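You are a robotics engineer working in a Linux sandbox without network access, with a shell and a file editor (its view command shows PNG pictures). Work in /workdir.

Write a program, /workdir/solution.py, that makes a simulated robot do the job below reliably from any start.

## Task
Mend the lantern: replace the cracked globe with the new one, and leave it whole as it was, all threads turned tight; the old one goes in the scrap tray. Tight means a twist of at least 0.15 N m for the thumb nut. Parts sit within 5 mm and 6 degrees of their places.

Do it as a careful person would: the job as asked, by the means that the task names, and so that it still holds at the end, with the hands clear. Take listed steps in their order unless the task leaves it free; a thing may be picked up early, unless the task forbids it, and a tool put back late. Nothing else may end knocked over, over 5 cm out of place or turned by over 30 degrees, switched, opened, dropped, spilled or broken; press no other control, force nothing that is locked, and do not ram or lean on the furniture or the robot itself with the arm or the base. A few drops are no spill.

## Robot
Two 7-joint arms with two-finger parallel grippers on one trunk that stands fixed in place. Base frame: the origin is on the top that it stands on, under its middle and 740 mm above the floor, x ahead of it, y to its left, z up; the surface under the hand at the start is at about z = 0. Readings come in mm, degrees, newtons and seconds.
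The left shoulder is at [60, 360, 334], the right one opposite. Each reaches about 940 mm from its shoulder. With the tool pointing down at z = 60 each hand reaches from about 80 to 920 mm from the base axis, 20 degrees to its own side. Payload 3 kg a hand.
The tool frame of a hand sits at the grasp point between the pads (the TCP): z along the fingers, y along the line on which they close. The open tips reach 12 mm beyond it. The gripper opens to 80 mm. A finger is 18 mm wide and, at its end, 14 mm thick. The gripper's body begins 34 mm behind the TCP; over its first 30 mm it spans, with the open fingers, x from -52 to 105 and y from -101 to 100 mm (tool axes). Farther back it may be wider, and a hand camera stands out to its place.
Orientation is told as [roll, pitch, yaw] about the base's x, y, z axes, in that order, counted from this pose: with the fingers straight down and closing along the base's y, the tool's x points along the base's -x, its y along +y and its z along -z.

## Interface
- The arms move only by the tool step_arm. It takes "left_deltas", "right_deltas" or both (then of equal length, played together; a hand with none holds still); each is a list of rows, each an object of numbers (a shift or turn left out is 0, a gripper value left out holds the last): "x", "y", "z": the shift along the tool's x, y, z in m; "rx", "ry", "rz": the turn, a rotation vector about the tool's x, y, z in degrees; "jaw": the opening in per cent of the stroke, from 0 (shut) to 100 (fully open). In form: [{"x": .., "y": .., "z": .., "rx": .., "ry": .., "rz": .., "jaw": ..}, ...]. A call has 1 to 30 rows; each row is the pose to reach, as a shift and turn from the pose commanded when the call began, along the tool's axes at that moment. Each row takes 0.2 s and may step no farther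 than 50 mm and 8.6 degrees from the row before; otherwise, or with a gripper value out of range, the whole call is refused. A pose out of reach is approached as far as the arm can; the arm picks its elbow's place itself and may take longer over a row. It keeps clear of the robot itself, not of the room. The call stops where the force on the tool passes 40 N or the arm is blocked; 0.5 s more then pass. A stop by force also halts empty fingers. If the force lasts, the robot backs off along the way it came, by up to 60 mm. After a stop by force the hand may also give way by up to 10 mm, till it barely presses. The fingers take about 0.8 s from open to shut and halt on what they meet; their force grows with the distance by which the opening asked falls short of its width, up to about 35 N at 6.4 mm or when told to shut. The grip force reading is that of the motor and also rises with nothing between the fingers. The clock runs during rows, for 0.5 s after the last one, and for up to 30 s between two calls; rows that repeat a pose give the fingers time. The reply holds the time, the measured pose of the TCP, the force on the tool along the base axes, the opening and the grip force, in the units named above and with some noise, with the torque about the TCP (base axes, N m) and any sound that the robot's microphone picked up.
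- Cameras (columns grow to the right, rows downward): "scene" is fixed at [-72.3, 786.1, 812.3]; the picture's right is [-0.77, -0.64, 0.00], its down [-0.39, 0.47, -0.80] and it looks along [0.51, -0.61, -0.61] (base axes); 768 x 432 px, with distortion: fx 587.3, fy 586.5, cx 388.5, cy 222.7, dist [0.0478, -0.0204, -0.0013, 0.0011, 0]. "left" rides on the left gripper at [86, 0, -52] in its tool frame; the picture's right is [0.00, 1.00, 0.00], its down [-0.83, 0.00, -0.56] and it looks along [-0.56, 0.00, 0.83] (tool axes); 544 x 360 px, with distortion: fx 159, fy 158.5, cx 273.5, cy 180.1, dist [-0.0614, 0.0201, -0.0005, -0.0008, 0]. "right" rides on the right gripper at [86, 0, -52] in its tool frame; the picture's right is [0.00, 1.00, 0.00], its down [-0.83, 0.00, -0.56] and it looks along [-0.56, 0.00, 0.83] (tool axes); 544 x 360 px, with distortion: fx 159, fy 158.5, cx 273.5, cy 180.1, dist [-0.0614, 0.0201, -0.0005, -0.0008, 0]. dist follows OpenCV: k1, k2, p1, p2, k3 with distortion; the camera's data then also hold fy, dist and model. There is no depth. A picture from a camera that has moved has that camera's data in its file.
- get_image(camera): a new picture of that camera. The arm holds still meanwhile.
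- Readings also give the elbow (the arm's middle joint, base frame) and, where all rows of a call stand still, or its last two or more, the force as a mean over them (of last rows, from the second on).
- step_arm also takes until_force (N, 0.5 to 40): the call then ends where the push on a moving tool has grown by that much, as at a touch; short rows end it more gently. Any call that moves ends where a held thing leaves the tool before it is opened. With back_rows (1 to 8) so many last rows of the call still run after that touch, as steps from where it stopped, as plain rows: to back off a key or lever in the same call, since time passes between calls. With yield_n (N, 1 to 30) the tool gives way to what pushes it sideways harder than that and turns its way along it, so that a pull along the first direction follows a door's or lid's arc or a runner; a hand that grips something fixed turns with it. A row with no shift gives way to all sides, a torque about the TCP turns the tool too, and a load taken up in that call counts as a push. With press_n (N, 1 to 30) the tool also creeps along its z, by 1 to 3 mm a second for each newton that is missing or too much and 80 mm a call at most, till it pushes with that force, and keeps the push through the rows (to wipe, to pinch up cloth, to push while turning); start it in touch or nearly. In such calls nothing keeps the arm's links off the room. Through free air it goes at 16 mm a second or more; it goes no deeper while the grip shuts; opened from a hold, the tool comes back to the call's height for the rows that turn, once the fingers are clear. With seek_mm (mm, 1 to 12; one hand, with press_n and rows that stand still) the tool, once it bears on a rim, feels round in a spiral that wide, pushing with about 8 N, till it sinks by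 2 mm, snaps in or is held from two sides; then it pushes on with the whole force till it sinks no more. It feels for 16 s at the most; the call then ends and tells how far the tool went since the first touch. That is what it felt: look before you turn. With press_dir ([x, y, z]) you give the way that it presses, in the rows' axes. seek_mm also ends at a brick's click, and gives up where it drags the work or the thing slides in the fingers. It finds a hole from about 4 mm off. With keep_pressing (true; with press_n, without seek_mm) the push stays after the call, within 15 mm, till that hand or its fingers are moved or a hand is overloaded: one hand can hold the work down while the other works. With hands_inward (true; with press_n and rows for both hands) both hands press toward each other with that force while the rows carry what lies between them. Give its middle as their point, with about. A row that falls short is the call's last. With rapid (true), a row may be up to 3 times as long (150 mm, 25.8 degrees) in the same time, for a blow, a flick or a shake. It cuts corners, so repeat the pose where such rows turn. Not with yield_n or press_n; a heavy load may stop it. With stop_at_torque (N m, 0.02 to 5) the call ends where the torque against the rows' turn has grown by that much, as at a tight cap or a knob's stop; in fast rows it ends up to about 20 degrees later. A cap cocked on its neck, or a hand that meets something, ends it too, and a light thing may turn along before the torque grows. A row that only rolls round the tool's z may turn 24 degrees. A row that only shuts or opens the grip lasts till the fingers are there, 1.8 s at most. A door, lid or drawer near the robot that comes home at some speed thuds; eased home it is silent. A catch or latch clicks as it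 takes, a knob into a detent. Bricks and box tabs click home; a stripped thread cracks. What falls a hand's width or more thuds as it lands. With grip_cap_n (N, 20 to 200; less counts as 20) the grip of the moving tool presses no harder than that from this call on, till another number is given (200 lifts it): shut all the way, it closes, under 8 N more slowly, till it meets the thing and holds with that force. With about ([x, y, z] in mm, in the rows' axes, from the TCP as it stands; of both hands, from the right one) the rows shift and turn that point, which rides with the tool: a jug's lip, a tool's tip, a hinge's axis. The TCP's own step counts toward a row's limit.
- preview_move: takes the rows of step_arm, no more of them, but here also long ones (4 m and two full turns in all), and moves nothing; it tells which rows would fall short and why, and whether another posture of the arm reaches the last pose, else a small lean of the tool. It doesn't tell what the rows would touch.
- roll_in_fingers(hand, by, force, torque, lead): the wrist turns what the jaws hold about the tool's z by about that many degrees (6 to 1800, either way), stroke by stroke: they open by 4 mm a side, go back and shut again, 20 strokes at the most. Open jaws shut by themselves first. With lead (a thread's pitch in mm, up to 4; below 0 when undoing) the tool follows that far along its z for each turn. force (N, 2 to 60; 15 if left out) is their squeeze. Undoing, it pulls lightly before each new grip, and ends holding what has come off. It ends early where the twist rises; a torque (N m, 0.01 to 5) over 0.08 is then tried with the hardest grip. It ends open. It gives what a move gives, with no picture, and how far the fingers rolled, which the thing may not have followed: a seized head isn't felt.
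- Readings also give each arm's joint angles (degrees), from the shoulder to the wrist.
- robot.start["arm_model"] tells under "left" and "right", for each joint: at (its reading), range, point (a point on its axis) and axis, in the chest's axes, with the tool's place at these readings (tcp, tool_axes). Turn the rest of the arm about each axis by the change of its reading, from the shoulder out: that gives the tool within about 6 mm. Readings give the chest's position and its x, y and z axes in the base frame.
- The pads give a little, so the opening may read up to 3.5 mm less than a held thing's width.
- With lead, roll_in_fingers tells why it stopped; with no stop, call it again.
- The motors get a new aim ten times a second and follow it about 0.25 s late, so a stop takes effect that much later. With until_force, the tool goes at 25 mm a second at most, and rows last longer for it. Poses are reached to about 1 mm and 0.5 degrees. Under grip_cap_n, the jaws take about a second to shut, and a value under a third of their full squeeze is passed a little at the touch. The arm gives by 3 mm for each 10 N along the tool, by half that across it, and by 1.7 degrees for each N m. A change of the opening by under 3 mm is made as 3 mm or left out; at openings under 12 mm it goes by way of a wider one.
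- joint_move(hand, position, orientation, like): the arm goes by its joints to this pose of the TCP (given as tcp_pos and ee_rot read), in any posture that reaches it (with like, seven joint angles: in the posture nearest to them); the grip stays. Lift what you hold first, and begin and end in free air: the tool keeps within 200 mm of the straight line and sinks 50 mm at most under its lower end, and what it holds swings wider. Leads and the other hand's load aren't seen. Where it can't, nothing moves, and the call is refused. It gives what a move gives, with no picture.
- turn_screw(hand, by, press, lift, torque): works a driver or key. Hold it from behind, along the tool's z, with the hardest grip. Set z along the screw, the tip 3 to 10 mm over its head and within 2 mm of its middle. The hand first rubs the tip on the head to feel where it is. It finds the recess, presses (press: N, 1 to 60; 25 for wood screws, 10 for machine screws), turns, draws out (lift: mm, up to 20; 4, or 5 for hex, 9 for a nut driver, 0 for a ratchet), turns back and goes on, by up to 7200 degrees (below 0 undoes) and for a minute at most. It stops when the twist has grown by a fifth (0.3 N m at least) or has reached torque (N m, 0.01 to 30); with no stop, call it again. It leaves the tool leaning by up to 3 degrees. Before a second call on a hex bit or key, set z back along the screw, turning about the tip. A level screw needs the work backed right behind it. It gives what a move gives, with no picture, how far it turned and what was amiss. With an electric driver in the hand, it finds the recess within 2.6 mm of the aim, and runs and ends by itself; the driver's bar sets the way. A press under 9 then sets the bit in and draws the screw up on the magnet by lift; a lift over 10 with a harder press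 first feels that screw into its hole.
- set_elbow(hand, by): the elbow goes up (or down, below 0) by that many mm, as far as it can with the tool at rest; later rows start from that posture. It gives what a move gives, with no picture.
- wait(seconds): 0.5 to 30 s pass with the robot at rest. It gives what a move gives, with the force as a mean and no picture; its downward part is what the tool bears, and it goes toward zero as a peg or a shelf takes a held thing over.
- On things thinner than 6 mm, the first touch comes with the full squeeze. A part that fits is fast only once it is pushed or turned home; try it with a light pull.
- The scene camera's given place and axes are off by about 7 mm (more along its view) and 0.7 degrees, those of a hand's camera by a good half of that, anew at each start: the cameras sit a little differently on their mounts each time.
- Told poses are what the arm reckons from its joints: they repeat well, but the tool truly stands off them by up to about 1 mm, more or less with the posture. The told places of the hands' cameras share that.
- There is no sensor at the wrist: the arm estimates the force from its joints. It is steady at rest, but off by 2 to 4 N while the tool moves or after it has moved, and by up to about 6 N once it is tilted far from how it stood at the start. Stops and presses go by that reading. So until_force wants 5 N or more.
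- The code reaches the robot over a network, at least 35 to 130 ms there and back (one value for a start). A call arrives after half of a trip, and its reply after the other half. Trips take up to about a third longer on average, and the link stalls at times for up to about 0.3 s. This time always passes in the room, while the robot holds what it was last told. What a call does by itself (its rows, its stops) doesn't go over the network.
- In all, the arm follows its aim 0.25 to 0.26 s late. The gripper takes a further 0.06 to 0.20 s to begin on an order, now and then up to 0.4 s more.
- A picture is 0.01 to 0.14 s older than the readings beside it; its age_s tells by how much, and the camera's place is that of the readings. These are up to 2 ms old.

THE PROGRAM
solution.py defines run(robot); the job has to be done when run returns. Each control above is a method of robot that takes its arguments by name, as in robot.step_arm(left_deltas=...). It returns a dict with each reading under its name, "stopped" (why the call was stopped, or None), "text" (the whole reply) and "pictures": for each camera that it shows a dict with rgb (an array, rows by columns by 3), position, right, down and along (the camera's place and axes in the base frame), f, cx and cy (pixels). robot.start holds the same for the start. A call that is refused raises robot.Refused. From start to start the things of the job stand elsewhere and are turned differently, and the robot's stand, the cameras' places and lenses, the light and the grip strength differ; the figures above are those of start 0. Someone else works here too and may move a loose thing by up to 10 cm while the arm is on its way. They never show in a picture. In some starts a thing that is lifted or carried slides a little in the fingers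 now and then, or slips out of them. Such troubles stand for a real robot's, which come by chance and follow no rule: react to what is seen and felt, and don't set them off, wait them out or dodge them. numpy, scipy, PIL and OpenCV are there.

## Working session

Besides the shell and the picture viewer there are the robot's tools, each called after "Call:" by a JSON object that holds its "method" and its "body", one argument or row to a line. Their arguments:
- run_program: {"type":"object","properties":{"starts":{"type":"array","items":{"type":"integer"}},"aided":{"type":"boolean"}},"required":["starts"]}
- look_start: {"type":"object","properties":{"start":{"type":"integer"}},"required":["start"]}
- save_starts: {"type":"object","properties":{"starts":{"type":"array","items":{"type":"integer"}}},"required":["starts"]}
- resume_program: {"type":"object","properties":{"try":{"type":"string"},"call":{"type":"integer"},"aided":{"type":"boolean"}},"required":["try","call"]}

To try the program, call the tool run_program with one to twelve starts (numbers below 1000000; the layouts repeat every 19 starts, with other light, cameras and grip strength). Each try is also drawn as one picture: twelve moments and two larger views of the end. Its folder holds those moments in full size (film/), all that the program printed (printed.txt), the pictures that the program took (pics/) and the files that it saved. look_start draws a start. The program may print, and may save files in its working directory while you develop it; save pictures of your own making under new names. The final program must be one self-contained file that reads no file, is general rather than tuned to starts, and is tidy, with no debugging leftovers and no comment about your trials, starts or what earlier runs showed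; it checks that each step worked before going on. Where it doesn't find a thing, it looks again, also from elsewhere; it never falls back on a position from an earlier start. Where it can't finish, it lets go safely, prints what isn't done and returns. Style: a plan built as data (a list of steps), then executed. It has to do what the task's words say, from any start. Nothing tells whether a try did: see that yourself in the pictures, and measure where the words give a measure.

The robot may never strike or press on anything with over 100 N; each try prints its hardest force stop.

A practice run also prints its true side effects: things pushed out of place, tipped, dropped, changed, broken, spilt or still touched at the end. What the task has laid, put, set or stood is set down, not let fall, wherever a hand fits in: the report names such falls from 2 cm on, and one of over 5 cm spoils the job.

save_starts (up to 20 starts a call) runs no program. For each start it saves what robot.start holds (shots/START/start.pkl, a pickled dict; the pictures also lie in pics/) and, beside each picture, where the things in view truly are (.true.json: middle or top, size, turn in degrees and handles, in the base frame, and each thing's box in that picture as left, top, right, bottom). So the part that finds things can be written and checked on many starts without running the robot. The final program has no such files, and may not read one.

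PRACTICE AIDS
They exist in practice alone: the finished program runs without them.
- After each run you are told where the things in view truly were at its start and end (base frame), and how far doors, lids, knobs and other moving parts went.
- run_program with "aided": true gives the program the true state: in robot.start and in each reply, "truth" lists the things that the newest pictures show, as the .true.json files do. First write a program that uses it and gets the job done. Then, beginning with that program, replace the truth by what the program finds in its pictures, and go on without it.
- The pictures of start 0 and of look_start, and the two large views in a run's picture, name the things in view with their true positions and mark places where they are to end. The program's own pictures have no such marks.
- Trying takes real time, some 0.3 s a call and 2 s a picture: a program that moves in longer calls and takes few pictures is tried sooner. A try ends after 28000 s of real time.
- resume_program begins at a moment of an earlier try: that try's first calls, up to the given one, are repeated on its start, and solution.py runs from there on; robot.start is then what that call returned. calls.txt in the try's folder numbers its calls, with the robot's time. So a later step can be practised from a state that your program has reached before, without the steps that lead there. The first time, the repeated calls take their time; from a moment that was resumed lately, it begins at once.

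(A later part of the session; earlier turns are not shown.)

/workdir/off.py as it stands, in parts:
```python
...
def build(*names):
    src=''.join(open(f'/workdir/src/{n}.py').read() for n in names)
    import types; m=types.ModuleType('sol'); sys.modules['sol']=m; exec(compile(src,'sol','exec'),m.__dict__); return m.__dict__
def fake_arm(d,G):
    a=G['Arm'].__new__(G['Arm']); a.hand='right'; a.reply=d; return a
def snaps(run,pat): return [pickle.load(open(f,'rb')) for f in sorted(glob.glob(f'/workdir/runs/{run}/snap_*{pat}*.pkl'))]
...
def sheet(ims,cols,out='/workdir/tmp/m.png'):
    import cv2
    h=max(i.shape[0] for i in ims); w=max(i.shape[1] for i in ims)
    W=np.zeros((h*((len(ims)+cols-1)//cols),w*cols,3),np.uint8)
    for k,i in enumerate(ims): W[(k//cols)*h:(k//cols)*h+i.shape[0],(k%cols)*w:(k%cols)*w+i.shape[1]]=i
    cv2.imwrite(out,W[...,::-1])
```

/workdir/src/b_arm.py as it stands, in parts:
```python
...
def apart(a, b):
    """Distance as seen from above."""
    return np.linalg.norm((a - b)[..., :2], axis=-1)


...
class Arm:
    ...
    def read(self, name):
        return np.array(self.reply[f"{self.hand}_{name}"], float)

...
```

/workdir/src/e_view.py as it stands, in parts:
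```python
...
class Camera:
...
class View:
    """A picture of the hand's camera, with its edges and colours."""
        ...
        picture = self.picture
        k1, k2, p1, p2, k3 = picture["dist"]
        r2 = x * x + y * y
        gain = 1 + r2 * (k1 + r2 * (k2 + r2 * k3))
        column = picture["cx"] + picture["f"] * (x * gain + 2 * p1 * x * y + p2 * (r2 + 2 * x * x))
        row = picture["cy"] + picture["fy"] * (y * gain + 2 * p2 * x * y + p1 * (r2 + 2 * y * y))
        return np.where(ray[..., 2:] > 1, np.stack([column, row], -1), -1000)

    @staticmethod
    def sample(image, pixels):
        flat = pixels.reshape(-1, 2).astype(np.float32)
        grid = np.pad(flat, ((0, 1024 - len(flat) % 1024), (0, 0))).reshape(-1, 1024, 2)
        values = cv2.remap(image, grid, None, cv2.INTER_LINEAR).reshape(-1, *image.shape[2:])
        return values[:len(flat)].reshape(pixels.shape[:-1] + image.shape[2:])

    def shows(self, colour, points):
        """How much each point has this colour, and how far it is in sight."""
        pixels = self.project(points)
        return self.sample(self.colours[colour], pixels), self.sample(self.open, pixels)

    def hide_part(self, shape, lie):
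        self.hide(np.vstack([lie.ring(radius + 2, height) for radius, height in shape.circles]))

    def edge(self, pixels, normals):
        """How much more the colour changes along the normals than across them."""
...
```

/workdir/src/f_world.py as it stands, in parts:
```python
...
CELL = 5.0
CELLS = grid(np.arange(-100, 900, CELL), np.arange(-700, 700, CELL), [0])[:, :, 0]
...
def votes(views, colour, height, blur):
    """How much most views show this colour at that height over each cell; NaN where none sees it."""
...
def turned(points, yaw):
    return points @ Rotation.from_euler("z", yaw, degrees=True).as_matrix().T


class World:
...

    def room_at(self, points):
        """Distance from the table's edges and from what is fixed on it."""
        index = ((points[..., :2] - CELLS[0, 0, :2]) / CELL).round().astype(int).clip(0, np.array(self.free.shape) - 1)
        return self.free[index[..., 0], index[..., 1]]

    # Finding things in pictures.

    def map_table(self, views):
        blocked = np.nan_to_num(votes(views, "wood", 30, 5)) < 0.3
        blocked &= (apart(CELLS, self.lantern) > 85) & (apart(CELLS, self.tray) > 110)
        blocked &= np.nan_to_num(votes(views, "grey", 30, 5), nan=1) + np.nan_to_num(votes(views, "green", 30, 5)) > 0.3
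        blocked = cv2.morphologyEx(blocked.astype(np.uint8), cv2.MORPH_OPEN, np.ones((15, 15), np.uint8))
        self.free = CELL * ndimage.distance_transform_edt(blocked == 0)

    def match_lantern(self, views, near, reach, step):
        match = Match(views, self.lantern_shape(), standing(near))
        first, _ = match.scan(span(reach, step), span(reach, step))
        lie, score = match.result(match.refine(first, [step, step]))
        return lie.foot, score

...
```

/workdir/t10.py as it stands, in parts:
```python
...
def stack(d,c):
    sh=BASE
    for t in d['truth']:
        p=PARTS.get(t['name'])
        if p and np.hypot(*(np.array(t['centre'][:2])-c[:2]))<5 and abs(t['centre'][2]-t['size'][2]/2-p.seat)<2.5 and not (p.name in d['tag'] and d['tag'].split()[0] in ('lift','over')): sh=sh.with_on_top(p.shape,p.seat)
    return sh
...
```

```bash
cd /workdir; cat src/x_aided.py src/dev_rec.py src/dev_base.py off.py t12.py t13.py
```

```text
class Table:
    def clearance(s,c,r): return (750-c[...,0]-r).min(1)
class World:
    def __init__(s): s.table=Table(); s.places={}; s.stack=[OLD_GLOBE,GUARD,SHADE,CAP,NUT]
    def posts(s,without=None):
        L=s.lantern; P=[(*L,66,85),(*L,45,125),(*L,12,185),(*L,5,ROD_TOP),(*s.tray,90,30)]
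        P+=[(*L,p.radius,p.seat+p.height) for p in s.stack if p!=without]
        P+=[(f[0],f[1],p.radius,f[2]+p.height) for p,f in s.places.items() if p!=without]
        return P+s.leaf
class Job:
    def __init__(s,robot):
        s.r=robot; s.arm=Arm(robot,'right'); s.left=Arm(robot,'left'); s.w=World(); s.routes=Routes(s.arm.chain,s.w); s.turn={}
    def snap(s,tag):
        s.r.tag=tag; return s.r.get_image(camera='right')
    def true(s,part):
        t=s.r.truth[part.name]; return np.array([*t['centre'][:2],t['foot_top_z'][0]])
    def tr(s,tag,*parts):
        for p in parts:
            t=s.r.truth[p if isinstance(p,str) else p.name]; print(f"   [{s.r.calls}]",tag,t['name'],t['centre'],'yaw',t['yaw'],'tilt',t['tilt'],'| tcp',s.arm.tcp,'w',s.arm.width)
    def rise(s):
        p=s.arm.pose
        if p[2]<TRAVEL_HEIGHT-5: s.arm.move(at_height(p,TRAVEL_HEIGHT),step=45)
    def survey(s):
        s.left.swing_to(np.array([42,0,-95,105,0,75,0.]))
        for P in ([330,-230,430,180,20],[300,30,430,200,20],[520,-120,430,150,25]):
            s.arm.move(P,step=45); s.snap('survey')
        s.w.lantern=np.array(s.r.truth['thumb nut']['centre'][:2]); s.w.tray=np.array(s.r.truth['scrap']['top'][:2]); s.w.places[NEW_GLOBE]=s.true(NEW_GLOBE)
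        t=s.r.truth['leaflet']; a=np.radians(t['yaw']); u=np.array([np.cos(a),np.sin(a)]); v=np.array([-u[1],u[0]])
        s.w.leaf=[(*(np.array(t['centre'][:2])+u*k+v*m),35,h) for k in np.linspace(-190,190,8) for m,h in ((-70,130),(0,265),(60,265))]
        for az,z,t in ((150,330,0),(240,290,0),(330,330,0)):
            s.arm.move([*s.w.lantern,z,az,t],step=45); s.snap('calib')
    def spot(s,part):
        X,Y=np.meshgrid(np.arange(380,661,20.),np.arange(-380,101,20.)); C=np.column_stack([X.ravel(),Y.ravel()])
        gap=np.full(len(C),999.)
        for x,y,r,top in s.w.posts(part):
            gap=np.minimum(gap,np.hypot(C[:,0]-x,C[:,1]-y)-r-part.radius-(110 if top>40 or part.tilt else 30))
        d=np.linalg.norm(C-s.arm.chain.shoulder[:2],axis=1)
        score=np.minimum(gap,30)-0.2*np.maximum(0,np.abs(d-520)-80)-0.02*np.linalg.norm(C-s.w.lantern,axis=1)*(1 if part.tilt else -1)
        return np.array([*C[score.argmax()],0.])
    def seat(s,part): return np.array([*s.w.lantern,part.seat])
    def reach(s,part,foot,goal,turn=None,**kw):
        for _ in range(3):
            q,way,room=s.routes.transfer(part,foot,goal,turn,**kw); print('  plan',part.name,foot,'az',way[0,3],'room',round(room,2),np.round(q))
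            s.rise(); s.arm.swing_to(q); s.snap('hover '+part.name)
            s.arm.move(way[1],opening=part.opening,step=40); s.snap('near '+part.name); s.tr('near',part)
            now=s.true(part)
            if np.linalg.norm(now-foot)<8: break
            print('  MOVED',now-foot); foot=now
        way[:,:2]+=(now-foot)[:2]
        s.arm.move(drawn_back(way[2],25)); s.arm.move(way[2],step=5,until_force=8); s.arm.settle(way[2]); s.snap('at '+part.name)
        return way
    def take(s,part,foot,goal,turn=None):
        way=s.reach(part,foot,goal,turn)
        s.arm.jaws(0); s.snap('grip '+part.name); s.tr('grip',part)
        if abs(s.arm.width-part.width)>4: raise Trouble('width')
        s.w.places.pop(part,None)
        if part in s.w.stack: s.w.stack.remove(part)
        s.arm.move(way[3],step=8); s.snap('lift '+part.name); s.tr('lift',part)
        return way[3]
    def put(s,part,goal,turn=None,release=True):
        start=s.arm.pose
        way,room=s.routes.carry(part,s.arm.joints,start,goal,turn); print('  carry',goal,'az',way[0,3],way[3,3],'room',round(room,2))
        s.arm.move(*way[:3]); s.arm.settle(way[2]); s.snap('over '+part.name); s.tr('over',part)
        if part is OLD_GLOBE: print('   tray',s.r.truth['scrap'])
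        s.turn[part]=s.turn.get(part,0)+way[3,3]-way[0,3]
        off=(goal-s.true(part))[:2]
        if np.linalg.norm(off)>1.5 and goal[2]>100:
            way[:,:2]+=off; s.arm.settle(way[2]); print('   shift',off)
        if goal[2]<100: s.arm.move(raised(way[3],12)); s.snap('low '+part.name)
        st=s.arm.try_move(raised(way[3],-4),step=4,until_force=6)
        if st and 'force' in st and s.arm.tcp[2]>way[3,2]+3:
            s.snap('stuck '+part.name); s.tr('stuck',part,'gas lantern base')
            st=s.arm.try_move(raised(way[3],-4),step=4,until_force=8)
        pass; s.snap('down '+part.name); s.tr('down',part)
        if s.arm.tcp[2]>way[3,2]+3: raise Trouble('high')
        if not release: return
        s.arm.jaws(part.opening); s.arm.move(way[4],step=20); s.snap('left '+part.name); s.tr('left',part,'gas lantern base')
        if goal[2]>100: s.w.stack.append(part)
        else: s.w.places[part]=goal
        s.arm.move(way[5],step=45)
    def unscrew(s):
        goal=s.spot(NUT); s.reach(NUT,s.seat(NUT),goal)
        for _ in range(6):
            st=s.arm.call('roll_in_fingers',hand='right',by=-1800,force=30,lead=-1.0)
            if s.arm.width<27: break
        s.arm.jaws(0); s.arm.move(raised(s.arm.pose,25),step=8); s.snap('lift thumb nut'); s.tr('off',NUT,'gas lantern base'); s.w.stack.remove(NUT)
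        s.put(NUT,goal)
    def take_off(s,part):
        goal=s.spot(part) if part is not OLD_GLOBE else np.array([*s.r.truth['scrap']['top'][:2],4.])
        s.take(part,s.seat(part),goal); s.put(part,goal)
    def fit(s,part,release=True):
        turn=-s.turn.get(part,0)
        s.take(part,s.w.places[part],s.seat(part),turn); s.put(part,s.seat(part),turn,release)
    def screw(s):
        try: s.fit(NUT,False)
        except Trouble as e: print(e)
        for _ in range(5):
            st=s.arm.call('roll_in_fingers',hand='right',by=1800,force=30,lead=1.0,torque=0.25); s.snap('roll'); s.tr('roll',NUT,'gas lantern base')
            if st: break
        s.arm.jaws(46); s.rise(); s.snap('end')
def run(robot):
    np.set_printoptions(precision=1,suppress=True,linewidth=200)
    j=Job(Recorder(robot))
    try:
        j.survey(); j.unscrew()
        for p in (CAP,SHADE,GUARD,OLD_GLOBE): j.take_off(p)
        for p in (NEW_GLOBE,GUARD,SHADE,CAP): j.fit(p)
        j.screw()
    except Trouble as e:
        print('TROUBLE',e); j.snap('trouble'); j.arm.call('wait',seconds=3); j.r.get_image(camera='scene'); j.rise(); j.arm.move([400,-100,430,180,20]); j.snap('trouble')
# ---- development recorder
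import pickle, sys, builtins
_log=open('log.txt','w')
def print(*a,**k): builtins.print(*a,**k,file=_log,flush=True)
class Recorder:
    def __init__(s, robot):
        s._r=robot; s.start=robot.start; s.Refused=robot.Refused; s.last=robot.start; s.n=0; s.tag=''; s.truth={}; s.calls=0
        s._note(robot.start)
    def _note(s,rep):
        for t in rep.get('truth') or []: s.truth[t['name']]=t
    def __getattr__(s,name):
        def f(**kw):
            rep=getattr(s._r,name)(**kw); s._note(rep); s.calls+=1
            if name=='get_image':
                d={k:v for k,v in s.last.items() if k not in('pictures','truth','arm_model')}; d.update(rep); d['tag']=s.tag; d['call']=s.calls
                pickle.dump(d,open(f'snap_{s.n:03d}_{s.tag.replace(" ","-")}.pkl','wb')); s.n+=1
            else:
                s.last=rep
                tail=[l for l in rep['text'].split('chest axes')[1].split('\n')[1:] if l]
                snd=[l for l in rep['text'].split('\n') if 'sound' in l or 'hear' in l]
                if (tail or snd or rep['stopped']) and not (name=='step_arm' and not snd and 'as much as was asked' in (rep['stopped'] or '')):
                    print(f"      [{s.calls}] t={rep['clock']} {name} p={rep['right_tcp_pos']} F={rep['right_ft_force']} M={rep['right_moment']} w={rep['right_gripper_width']}", [t[:130] for t in dict.fromkeys(tail+snd)])
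            return rep
        return f

def dev_start(robot):
    import os,re
    np.set_printoptions(precision=1,suppress=True,linewidth=200)
    if 'arm_model' not in robot.start:
        robot.start['arm_model']=pickle.load(open('/workdir/shots/0/start.pkl','rb'))['arm_model']
import pickle,glob,sys,os
import numpy as np
from types import SimpleNamespace as NS
np.set_printoptions(precision=2,suppress=True,linewidth=200)
def build(*names):
    src=''.join(open(f'/workdir/src/{n}.py').read() for n in names)
    import types; m=types.ModuleType('sol'); sys.modules['sol']=m; exec(compile(src,'sol','exec'),m.__dict__); return m.__dict__
def fake_arm(d,G):
    a=G['Arm'].__new__(G['Arm']); a.hand='right'; a.reply=d; return a
def snaps(run,pat): return [pickle.load(open(f,'rb')) for f in sorted(glob.glob(f'/workdir/runs/{run}/snap_*{pat}*.pkl'))]
def truth(d,n):
    for t in d['truth']:
        if t['name']==n: return t
def draw(G,view,match=None,x=None,crop=(172,90,372,310),sc=4,mask=False,txt=''):
    import cv2
    im=view.picture['rgb'].copy()
    if mask: im=(im*(0.6+0.4*view.open[...,None])).astype(np.uint8)
    l,t,r,b=crop; im=cv2.resize(im[t:b,l:r],None,fx=sc,fy=sc,interpolation=cv2.INTER_CUBIC)
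    if match is not None:
        for v,p,n in match.trace(x[None]):
            if v is view:
                for u in p[0]: cv2.circle(im,(int(round((u[0]-l+.5)*sc-.5)),int(round((u[1]-t+.5)*sc-.5))),1,(0,255,255),-1)
    cv2.putText(im,txt,(3,14),0,0.5,(255,0,255),1)
    return im
def sheet(ims,cols,out='/workdir/tmp/m.png'):
    import cv2
    h=max(i.shape[0] for i in ims); w=max(i.shape[1] for i in ims)
    W=np.zeros((h*((len(ims)+cols-1)//cols),w*cols,3),np.uint8)
    for k,i in enumerate(ims): W[(k//cols)*h:(k//cols)*h+i.shape[0],(k%cols)*w:(k%cols)*w+i.shape[1]]=i
    cv2.imwrite(out,W[...,::-1])
from off import *
import cv2
G=build('a_head','b_arm','c_parts','e_view'); globals().update({k:v for k,v in G.items() if not k.startswith('__')})
ims=[]
for s in (0,2,3,7,8):
    ds=snaps(f'013_start{s}','survey'); cam=Camera(np.zeros(6)); views=[View(d['pictures']['right'],fake_arm(d,G),cam) for d in ds]
    cells=grid(np.arange(-150,951,15),np.arange(-750,751,15),np.arange(0,271,15)); solid=np.ones(cells.shape[:3],bool)
    for v in views:
        c,o=v.shows('wood',cells); solid&=c*o<0.95
    top=(solid*cells[...,2]+solid*30).max(2)/300*255
    row=[top]
    pts=grid(np.arange(-150,951,5),np.arange(-750,751,5),[0])[:,:,0]
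    for col,z,r in (('grey',40,15),('green',40,20)):
        V=[]
        for v in views:
            c,o=v.shows(col,pts+UP*z); w=ndimage.gaussian_filter(o,r/5); V.append(np.where(w>0.6,ndimage.gaussian_filter(c*o,r/5)/w.clip(.01),np.nan))
        V=np.sort(np.array(V),0); n=np.isfinite(V).sum(0); row.append(np.nan_to_num(np.take_along_axis(V,((n-1)//3)[None].clip(0),0)[0])*255)
    ims+=[cv2.cvtColor(cv2.resize(r[::-1,::-1].astype(np.uint8),(450,330),interpolation=0),cv2.COLOR_GRAY2RGB) for r in row]
    ims.append(cv2.resize((views[0].colours['wood'][...,None]*.6+.4)*views[0].picture['rgb'],(450,330)).astype(np.uint8))
sheet(ims,4)
from off import *
import cv2,time
G=build('a_head','b_arm','c_parts','e_view','f_world'); globals().update({k:v for k,v in G.items() if not k.startswith('__')})
ims=[]
for s in range(10):
    ds=snaps(f'013_start{s}','survey'); cam=Camera(np.zeros(6)); views=[View(d['pictures']['right'],fake_arm(d,G),cam) for d in ds]
    T={t['name']:t for d in ds for t in d['truth']}
    t0=time.time(); w=World(); w.find_lantern(views); w.find_tray(views); w.map_table(views); sp=w.likely_spots(views,NEW_GLOBE)
    sc=w.match_lantern(views,w.lantern,3,3)[1]
    fits=[w.match_lie(views,NEW_GLOBE,p,12,[UP]) for p in sp]
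    w.loose[NEW_GLOBE]=fits[0][0]
    print(s,(w.lantern-T['thumb nut']['centre'])[:2],round(sc,2),(w.tray-T['scrap']['top'])[:2],(w.tray_yaw-T['scrap']['yaw']+90)%180-90,[((p-T['new globe']['centre'])[:2].tolist(),round(float(f[1]),2)) for p,f in zip(sp,fits)],[w.missing(v) for v in views],round(time.time()-t0,1))
    im=cv2.cvtColor((w.free*1.5+60*(w.free>0)).clip(0,255).astype(np.uint8),cv2.COLOR_GRAY2RGB)
    for x,y,r,top in w.posts(): cv2.circle(im,(int((y+700)/5),int((x+100)/5)),int(r/5),(255,0,0),1)
    if 'leaflet' in T:
        t=T['leaflet']; P=np.array(t['centre'])+turned(np.array([[210,96,0],[-210,96,0],[-210,-96,0],[210,-96,0.]]),t['yaw']); cv2.polylines(im,[np.stack([(P[:,1]+700)/5,(P[:,0]+100)/5],1).astype(np.int32)],True,(0,255,0))
    ims.append(im[::-1,::-1])
sheet(ims,5)
```

View /workdir/start0/pics/000_scene.png

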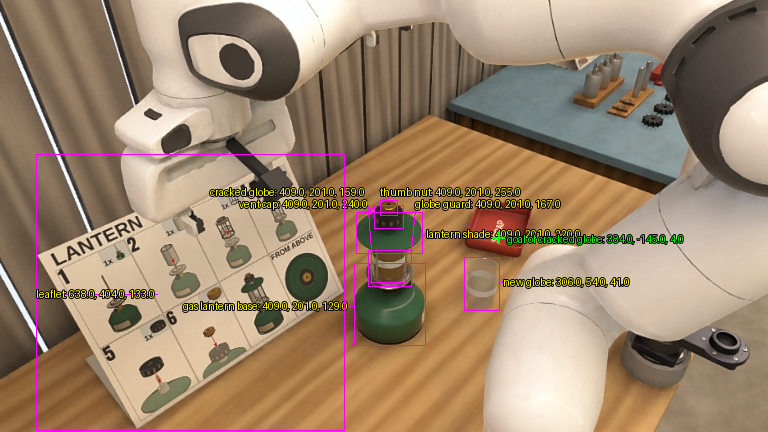

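```bash
cd /workdir; cat > t14.py <<'E'
from off import *
import cv2,time
G=build('a_head','b_arm','c_parts','e_view','f_world'); globals().update({k:v for k,v in G.items() if not k.startswith('__')})
ims=[]
for s in (0,1,2,3,7):
    ds=snaps(f'013_start{s}','survey'); cam=Camera(np.zeros(6)); views=[View(d['pictures']['right'],fake_arm(d,G),cam) for d in ds]
    T={t['name']:t for d in ds for t in d['truth']}
    for col,z,b in (('wood',0,5),('wood',30,10),('grey',40,15),('grey',40,8)):
        v=votes(views,col,z,b)
        im=cv2.cvtColor((np.nan_to_num(v)*255).astype(np.uint8),cv2.COLOR_GRAY2RGB); im[np.isnan(v)]=(0,0,120)
        t=T['leaflet']; P=np.array(t['centre'])+turned(np.array([[210,96,0],[-210,96,0],[-210,-96,0],[210,-96,0.]]),t['yaw']); cv2.polylines(im,[np.stack([(P[:,1]+700)/5,(P[:,0]+100)/5],1).astype(np.int32)],True,(0,255,0))
        ims.append(cv2.resize(im[::-1,::-1],None,fx=1.3,fy=1.3))
sheet(ims,4)
E
python3 t14.py
```

```text
Traceback (most recent call last):
  File "/workdir/t14.py", line 11, in <module>
    t=T['leaflet']; P=np.array(t['centre'])+turned(np.array([[210,96,0],[-210,96,0],[-210,-96,0],[210,-96,0.]]),t['yaw']); cv2.polylines(im,[np.stack([(P[:,1]+700)/5,(P[:,0]+100)/5],1).astype(np.int32)],True,(0,255,0))
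      ~^^^^^^^^^^^
KeyError: 'leaflet'
```

View /workdir/tmp/m.png

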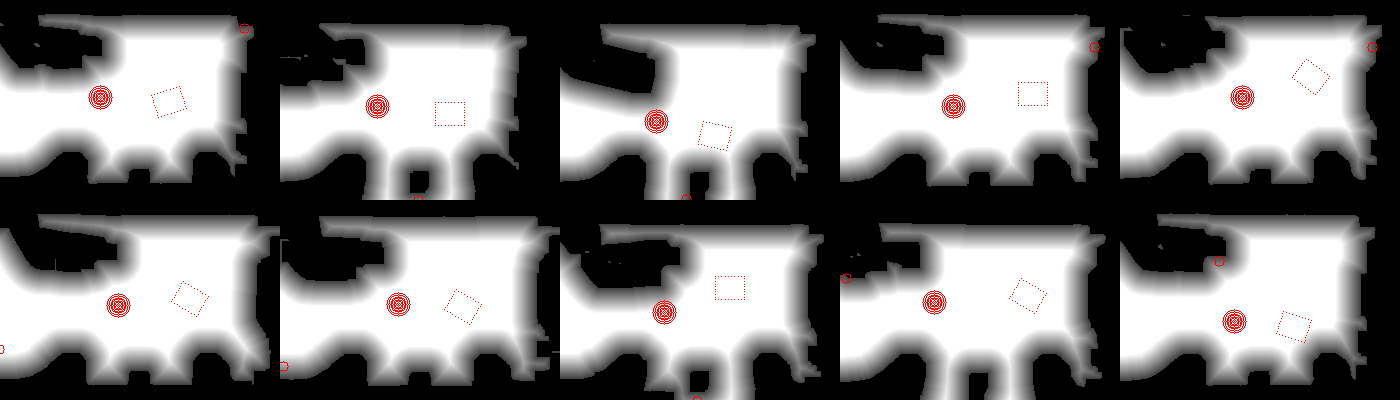

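```bash
cd /workdir; python3 - <<'E'
import re
s=open('t14.py').read()
s=s.replace("        t=T['leaflet']; P=","        t=T.get('leaflet',dict(centre=[0,0,0],yaw=0)); P=")
open('t14.py','w').write(s)
E
python3 t14.py
```

```text
(no output)
```

View /workdir/tmp/m.png

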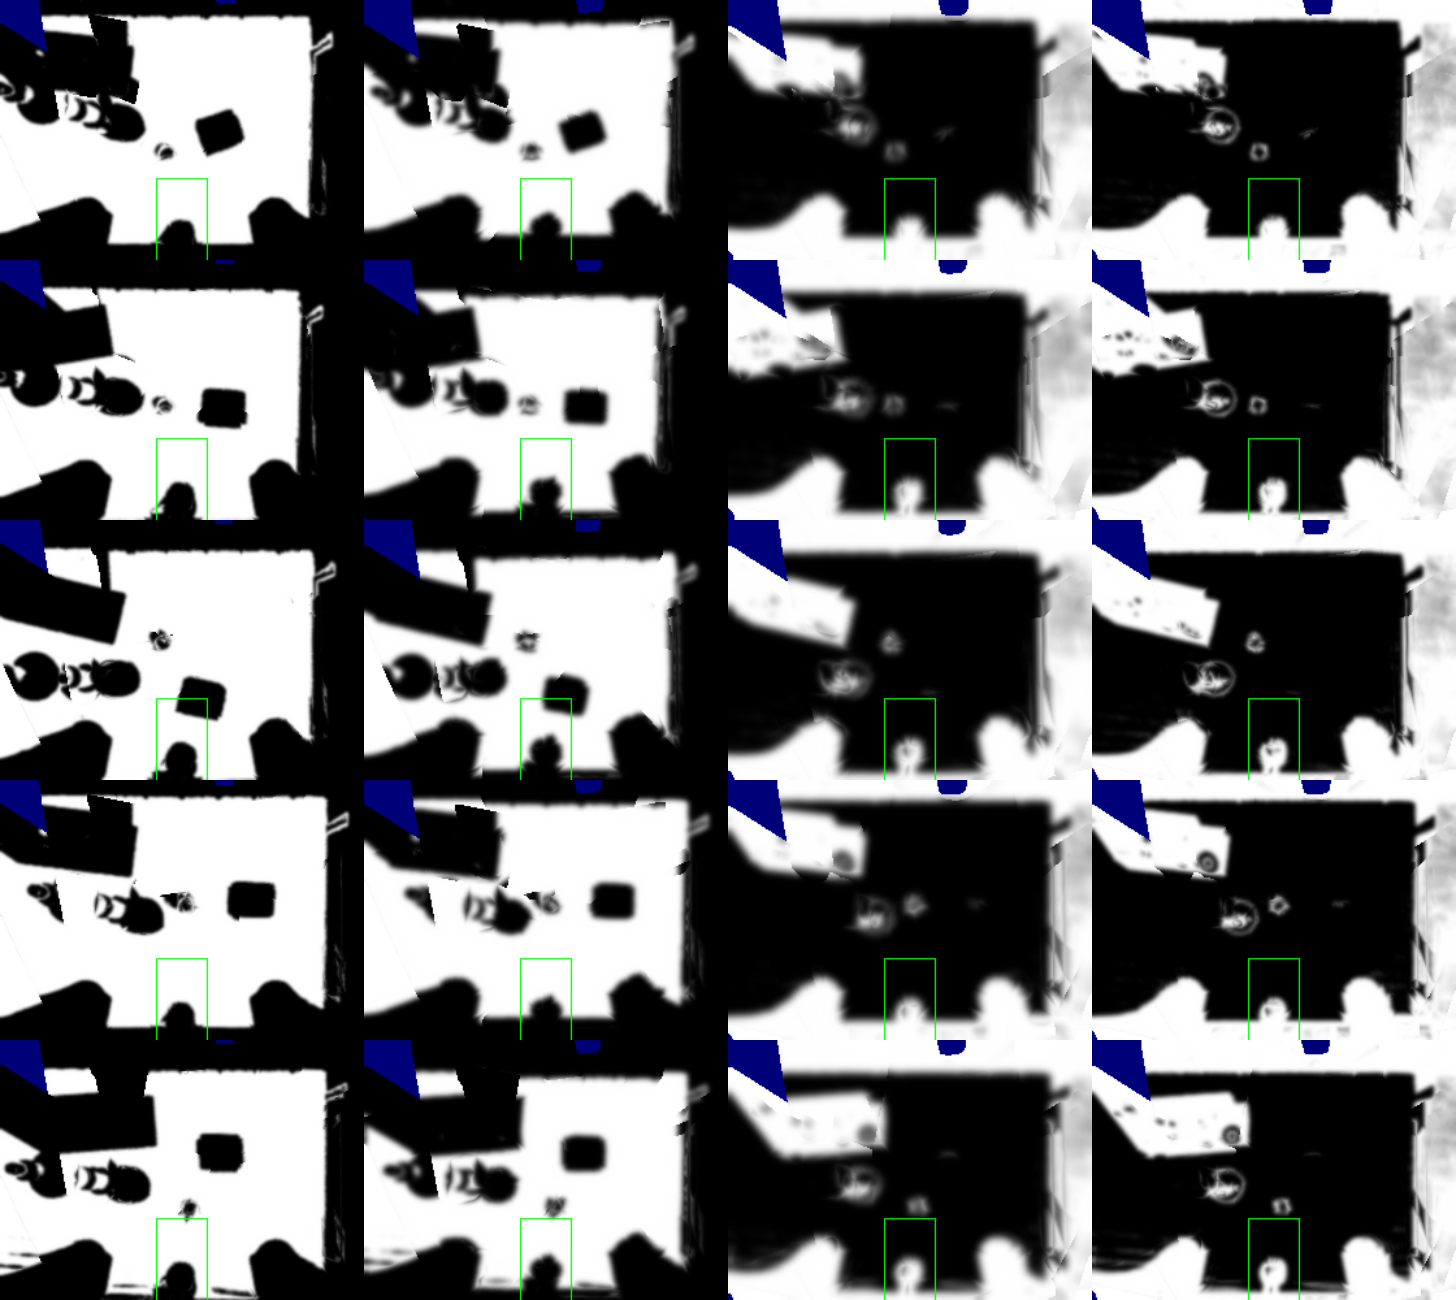

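```bash
cd /workdir; python3 - <<'E'
s=open('src/f_world.py').read()
a=s.index("    def map_table"); b=s.index("    def match_lantern")
s=s[:a]+'''    def map_table(self, views):
        """Whatever is large and neither wood nor the lantern counts as fixed."""
        blocked = (np.nan_to_num(votes(views, "grey", 40, 10), nan=1) > 0.3) & (apart(CELLS, self.lantern) > 85)
        blocked = ndimage.binary_fill_holes(np.pad(blocked, 1))[1:-1, 1:-1] & ~self.table_of(blocked) | blocked
        blocked = cv2.morphologyEx(blocked.astype(np.uint8), cv2.MORPH_OPEN, np.ones((15, 15), np.uint8))
        self.free = CELL * ndimage.distance_transform_edt(np.pad(blocked == 0, 1))[1:-1, 1:-1]

'''+s[b:]
# simpler: keep only the open region that holds the lantern
a=s.index("    def map_table"); b=s.index("    def match_lantern")
s=s[:a]+'''    def map_table(self, views):
        """The table is what can be reached from the lantern without crossing anything large and grey."""
        blocked = (np.nan_to_num(votes(views, "grey", 40, 10), nan=1) > 0.25) & (apart(CELLS, self.lantern) > 85)
        patches, _ = ndimage.label(blocked)
        blocked &= np.bincount(patches.ravel())[patches] * CELL ** 2 > 130 ** 2
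        regions, _ = ndimage.label(ndimage.binary_opening(~blocked, np.ones((9, 9))))
        table = regions == regions[self.cell(self.lantern)]
        self.free = CELL * ndimage.distance_transform_edt(np.pad(table, 1))[1:-1, 1:-1]

'''+s[b:]
s=s.replace('''    def room_at(self, points):
        """Distance from the table's edges and from what is fixed on it."""
        index = ((points[..., :2] - CELLS[0, 0, :2]) / CELL).round().astype(int).clip(0, np.array(self.free.shape) - 1)
        return self.free[index[..., 0], index[..., 1]]
''','''    @staticmethod
    def cell(points):
        index = ((points[..., :2] - CELLS[0, 0, :2]) / CELL).round().astype(int).clip(0, np.array(CELLS.shape[:2]) - 1)
        return index[..., 0], index[..., 1]

    def room_at(self, points):
        """Distance from the table's edges and from what is fixed on it."""
        return self.free[self.cell(points)]
''')
open('src/f_world.py','w').write(s)
E
python3 t13.py
```

```text
0 [ 3.75 -1.15] 0.57 [6. 0.] -2.0 [([19.0, -24.0], 0.41), ([19.0, 21.0], 0.44), ([89.0, 216.0], 0.19), ([174.0, 181.0], 0.19), ([-16.0, 16.0], 0.43)] [[], [], [], [], []] 2.0
1 [-0.96  4.6 ] 0.57 [-2.  9.] 3.0 [([2.0, 224.0], 0.17), ([77.0, 209.0], 0.18), ([12.0, 24.0], 0.45), ([17.0, -21.0], 0.36), ([-18.0, -16.0], 0.42)] [[], [], [], [], [Part(name='new globe', shape=Shape(circles=((29.2, 82), (29.2, 48), (29.2, 34), (29.2, 0)), solids=()), colour='grey', patch=(29, 41), seat=118, entry=124, tip=60, width=57, opening=80, tilt=65.0, period=0.0, leans=(0, 90), two_way=True)]] 2.0
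2 [-4.68  4.85] 0.57 [0. 3.] 0.0 [([-168.0, 220.0], 0.24), ([17.0, 10.0], 0.43), ([-28.0, 10.0], 0.44), ([-173.0, 255.0], 0.22), ([-3.0, -20.0], 0.41)] [[], [], [], [], []] 1.9
3 [-2.11  3.46] 0.6 [-3. -2.] 2.0 [([-26.0, 6.0], 0.43), ([19.0, 11.0], 0.47), ([-6.0, -24.0], 0.44), ([-81.0, 216.0], 0.2), ([-6.0, 36.0], 0.15)] [[], [], [], [], []] 1.8
4 [ 1.42 -0.05] 0.54 [2. 2.] -3.0 [([0.0, -20.0], 0.42), ([10.0, 15.0], 0.43), ([60.0, 215.0], 0.16), ([-25.0, 10.0], 0.14), ([145.0, 200.0], 0.19)] [[], [], [], [], []] 1.8
5 [1.68 1.36] 0.6 [1. 2.] -1.0 [([19.0, 5.0], 0.44), ([-16.0, -5.0], 0.44), ([-186.0, 200.0], 0.19), ([-6.0, 30.0], 0.27), ([14.0, -30.0], 0.21)] [[], [], [], [], []] 1.8
6 [-5.85  1.21] 0.52 [-10.   5.] -1.0 [([-6.0, -16.0], 0.41), ([4.0, 24.0], 0.37), ([79.0, 229.0], 0.23), ([-31.0, 19.0], 0.28), ([49.0, 114.0], 0.16)] [[], [], [], [], []] 1.9
7 [-0.51  1.04] 0.62 [-2. -2.] 1.0 [([46.0, 280.0], 0.19), ([-4.0, -20.0], 0.43), ([1.0, 25.0], 0.41), ([-209.0, 720.0], 0.18), ([26.0, 0.0], 0.39)] [[], [], [], [], [Part(name='new globe', shape=Shape(circles=((29.2, 82), (29.2, 48), (29.2, 34), (29.2, 0)), solids=()), colour='grey', patch=(29, 41), seat=118, entry=124, tip=60, width=57, opening=80, tilt=65.0, period=0.0, leans=(0, 90), two_way=True)]] 1.8
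8 [-1.32  7.01] 0.51 [-6.  0.] -1.0 [([195.0, 277.0], 0.17), ([-25.0, 32.0], 0.29), ([-20.0, -18.0], 0.41), ([270.0, 252.0], 0.16), ([10.0, 17.0], 0.47)] [[], [], [], [], []] 2.0
9 [-0.13  3.54] 0.57 [3. 2.] 0.0 [([18.0, 13.0], 0.51), ([-22.0, 13.0], 0.51), ([-197.0, 103.0], 0.22), ([18.0, -22.0], 0.44), ([-212.0, 3.0], 0.25)] [[], [], [], [], []] 1.9
```

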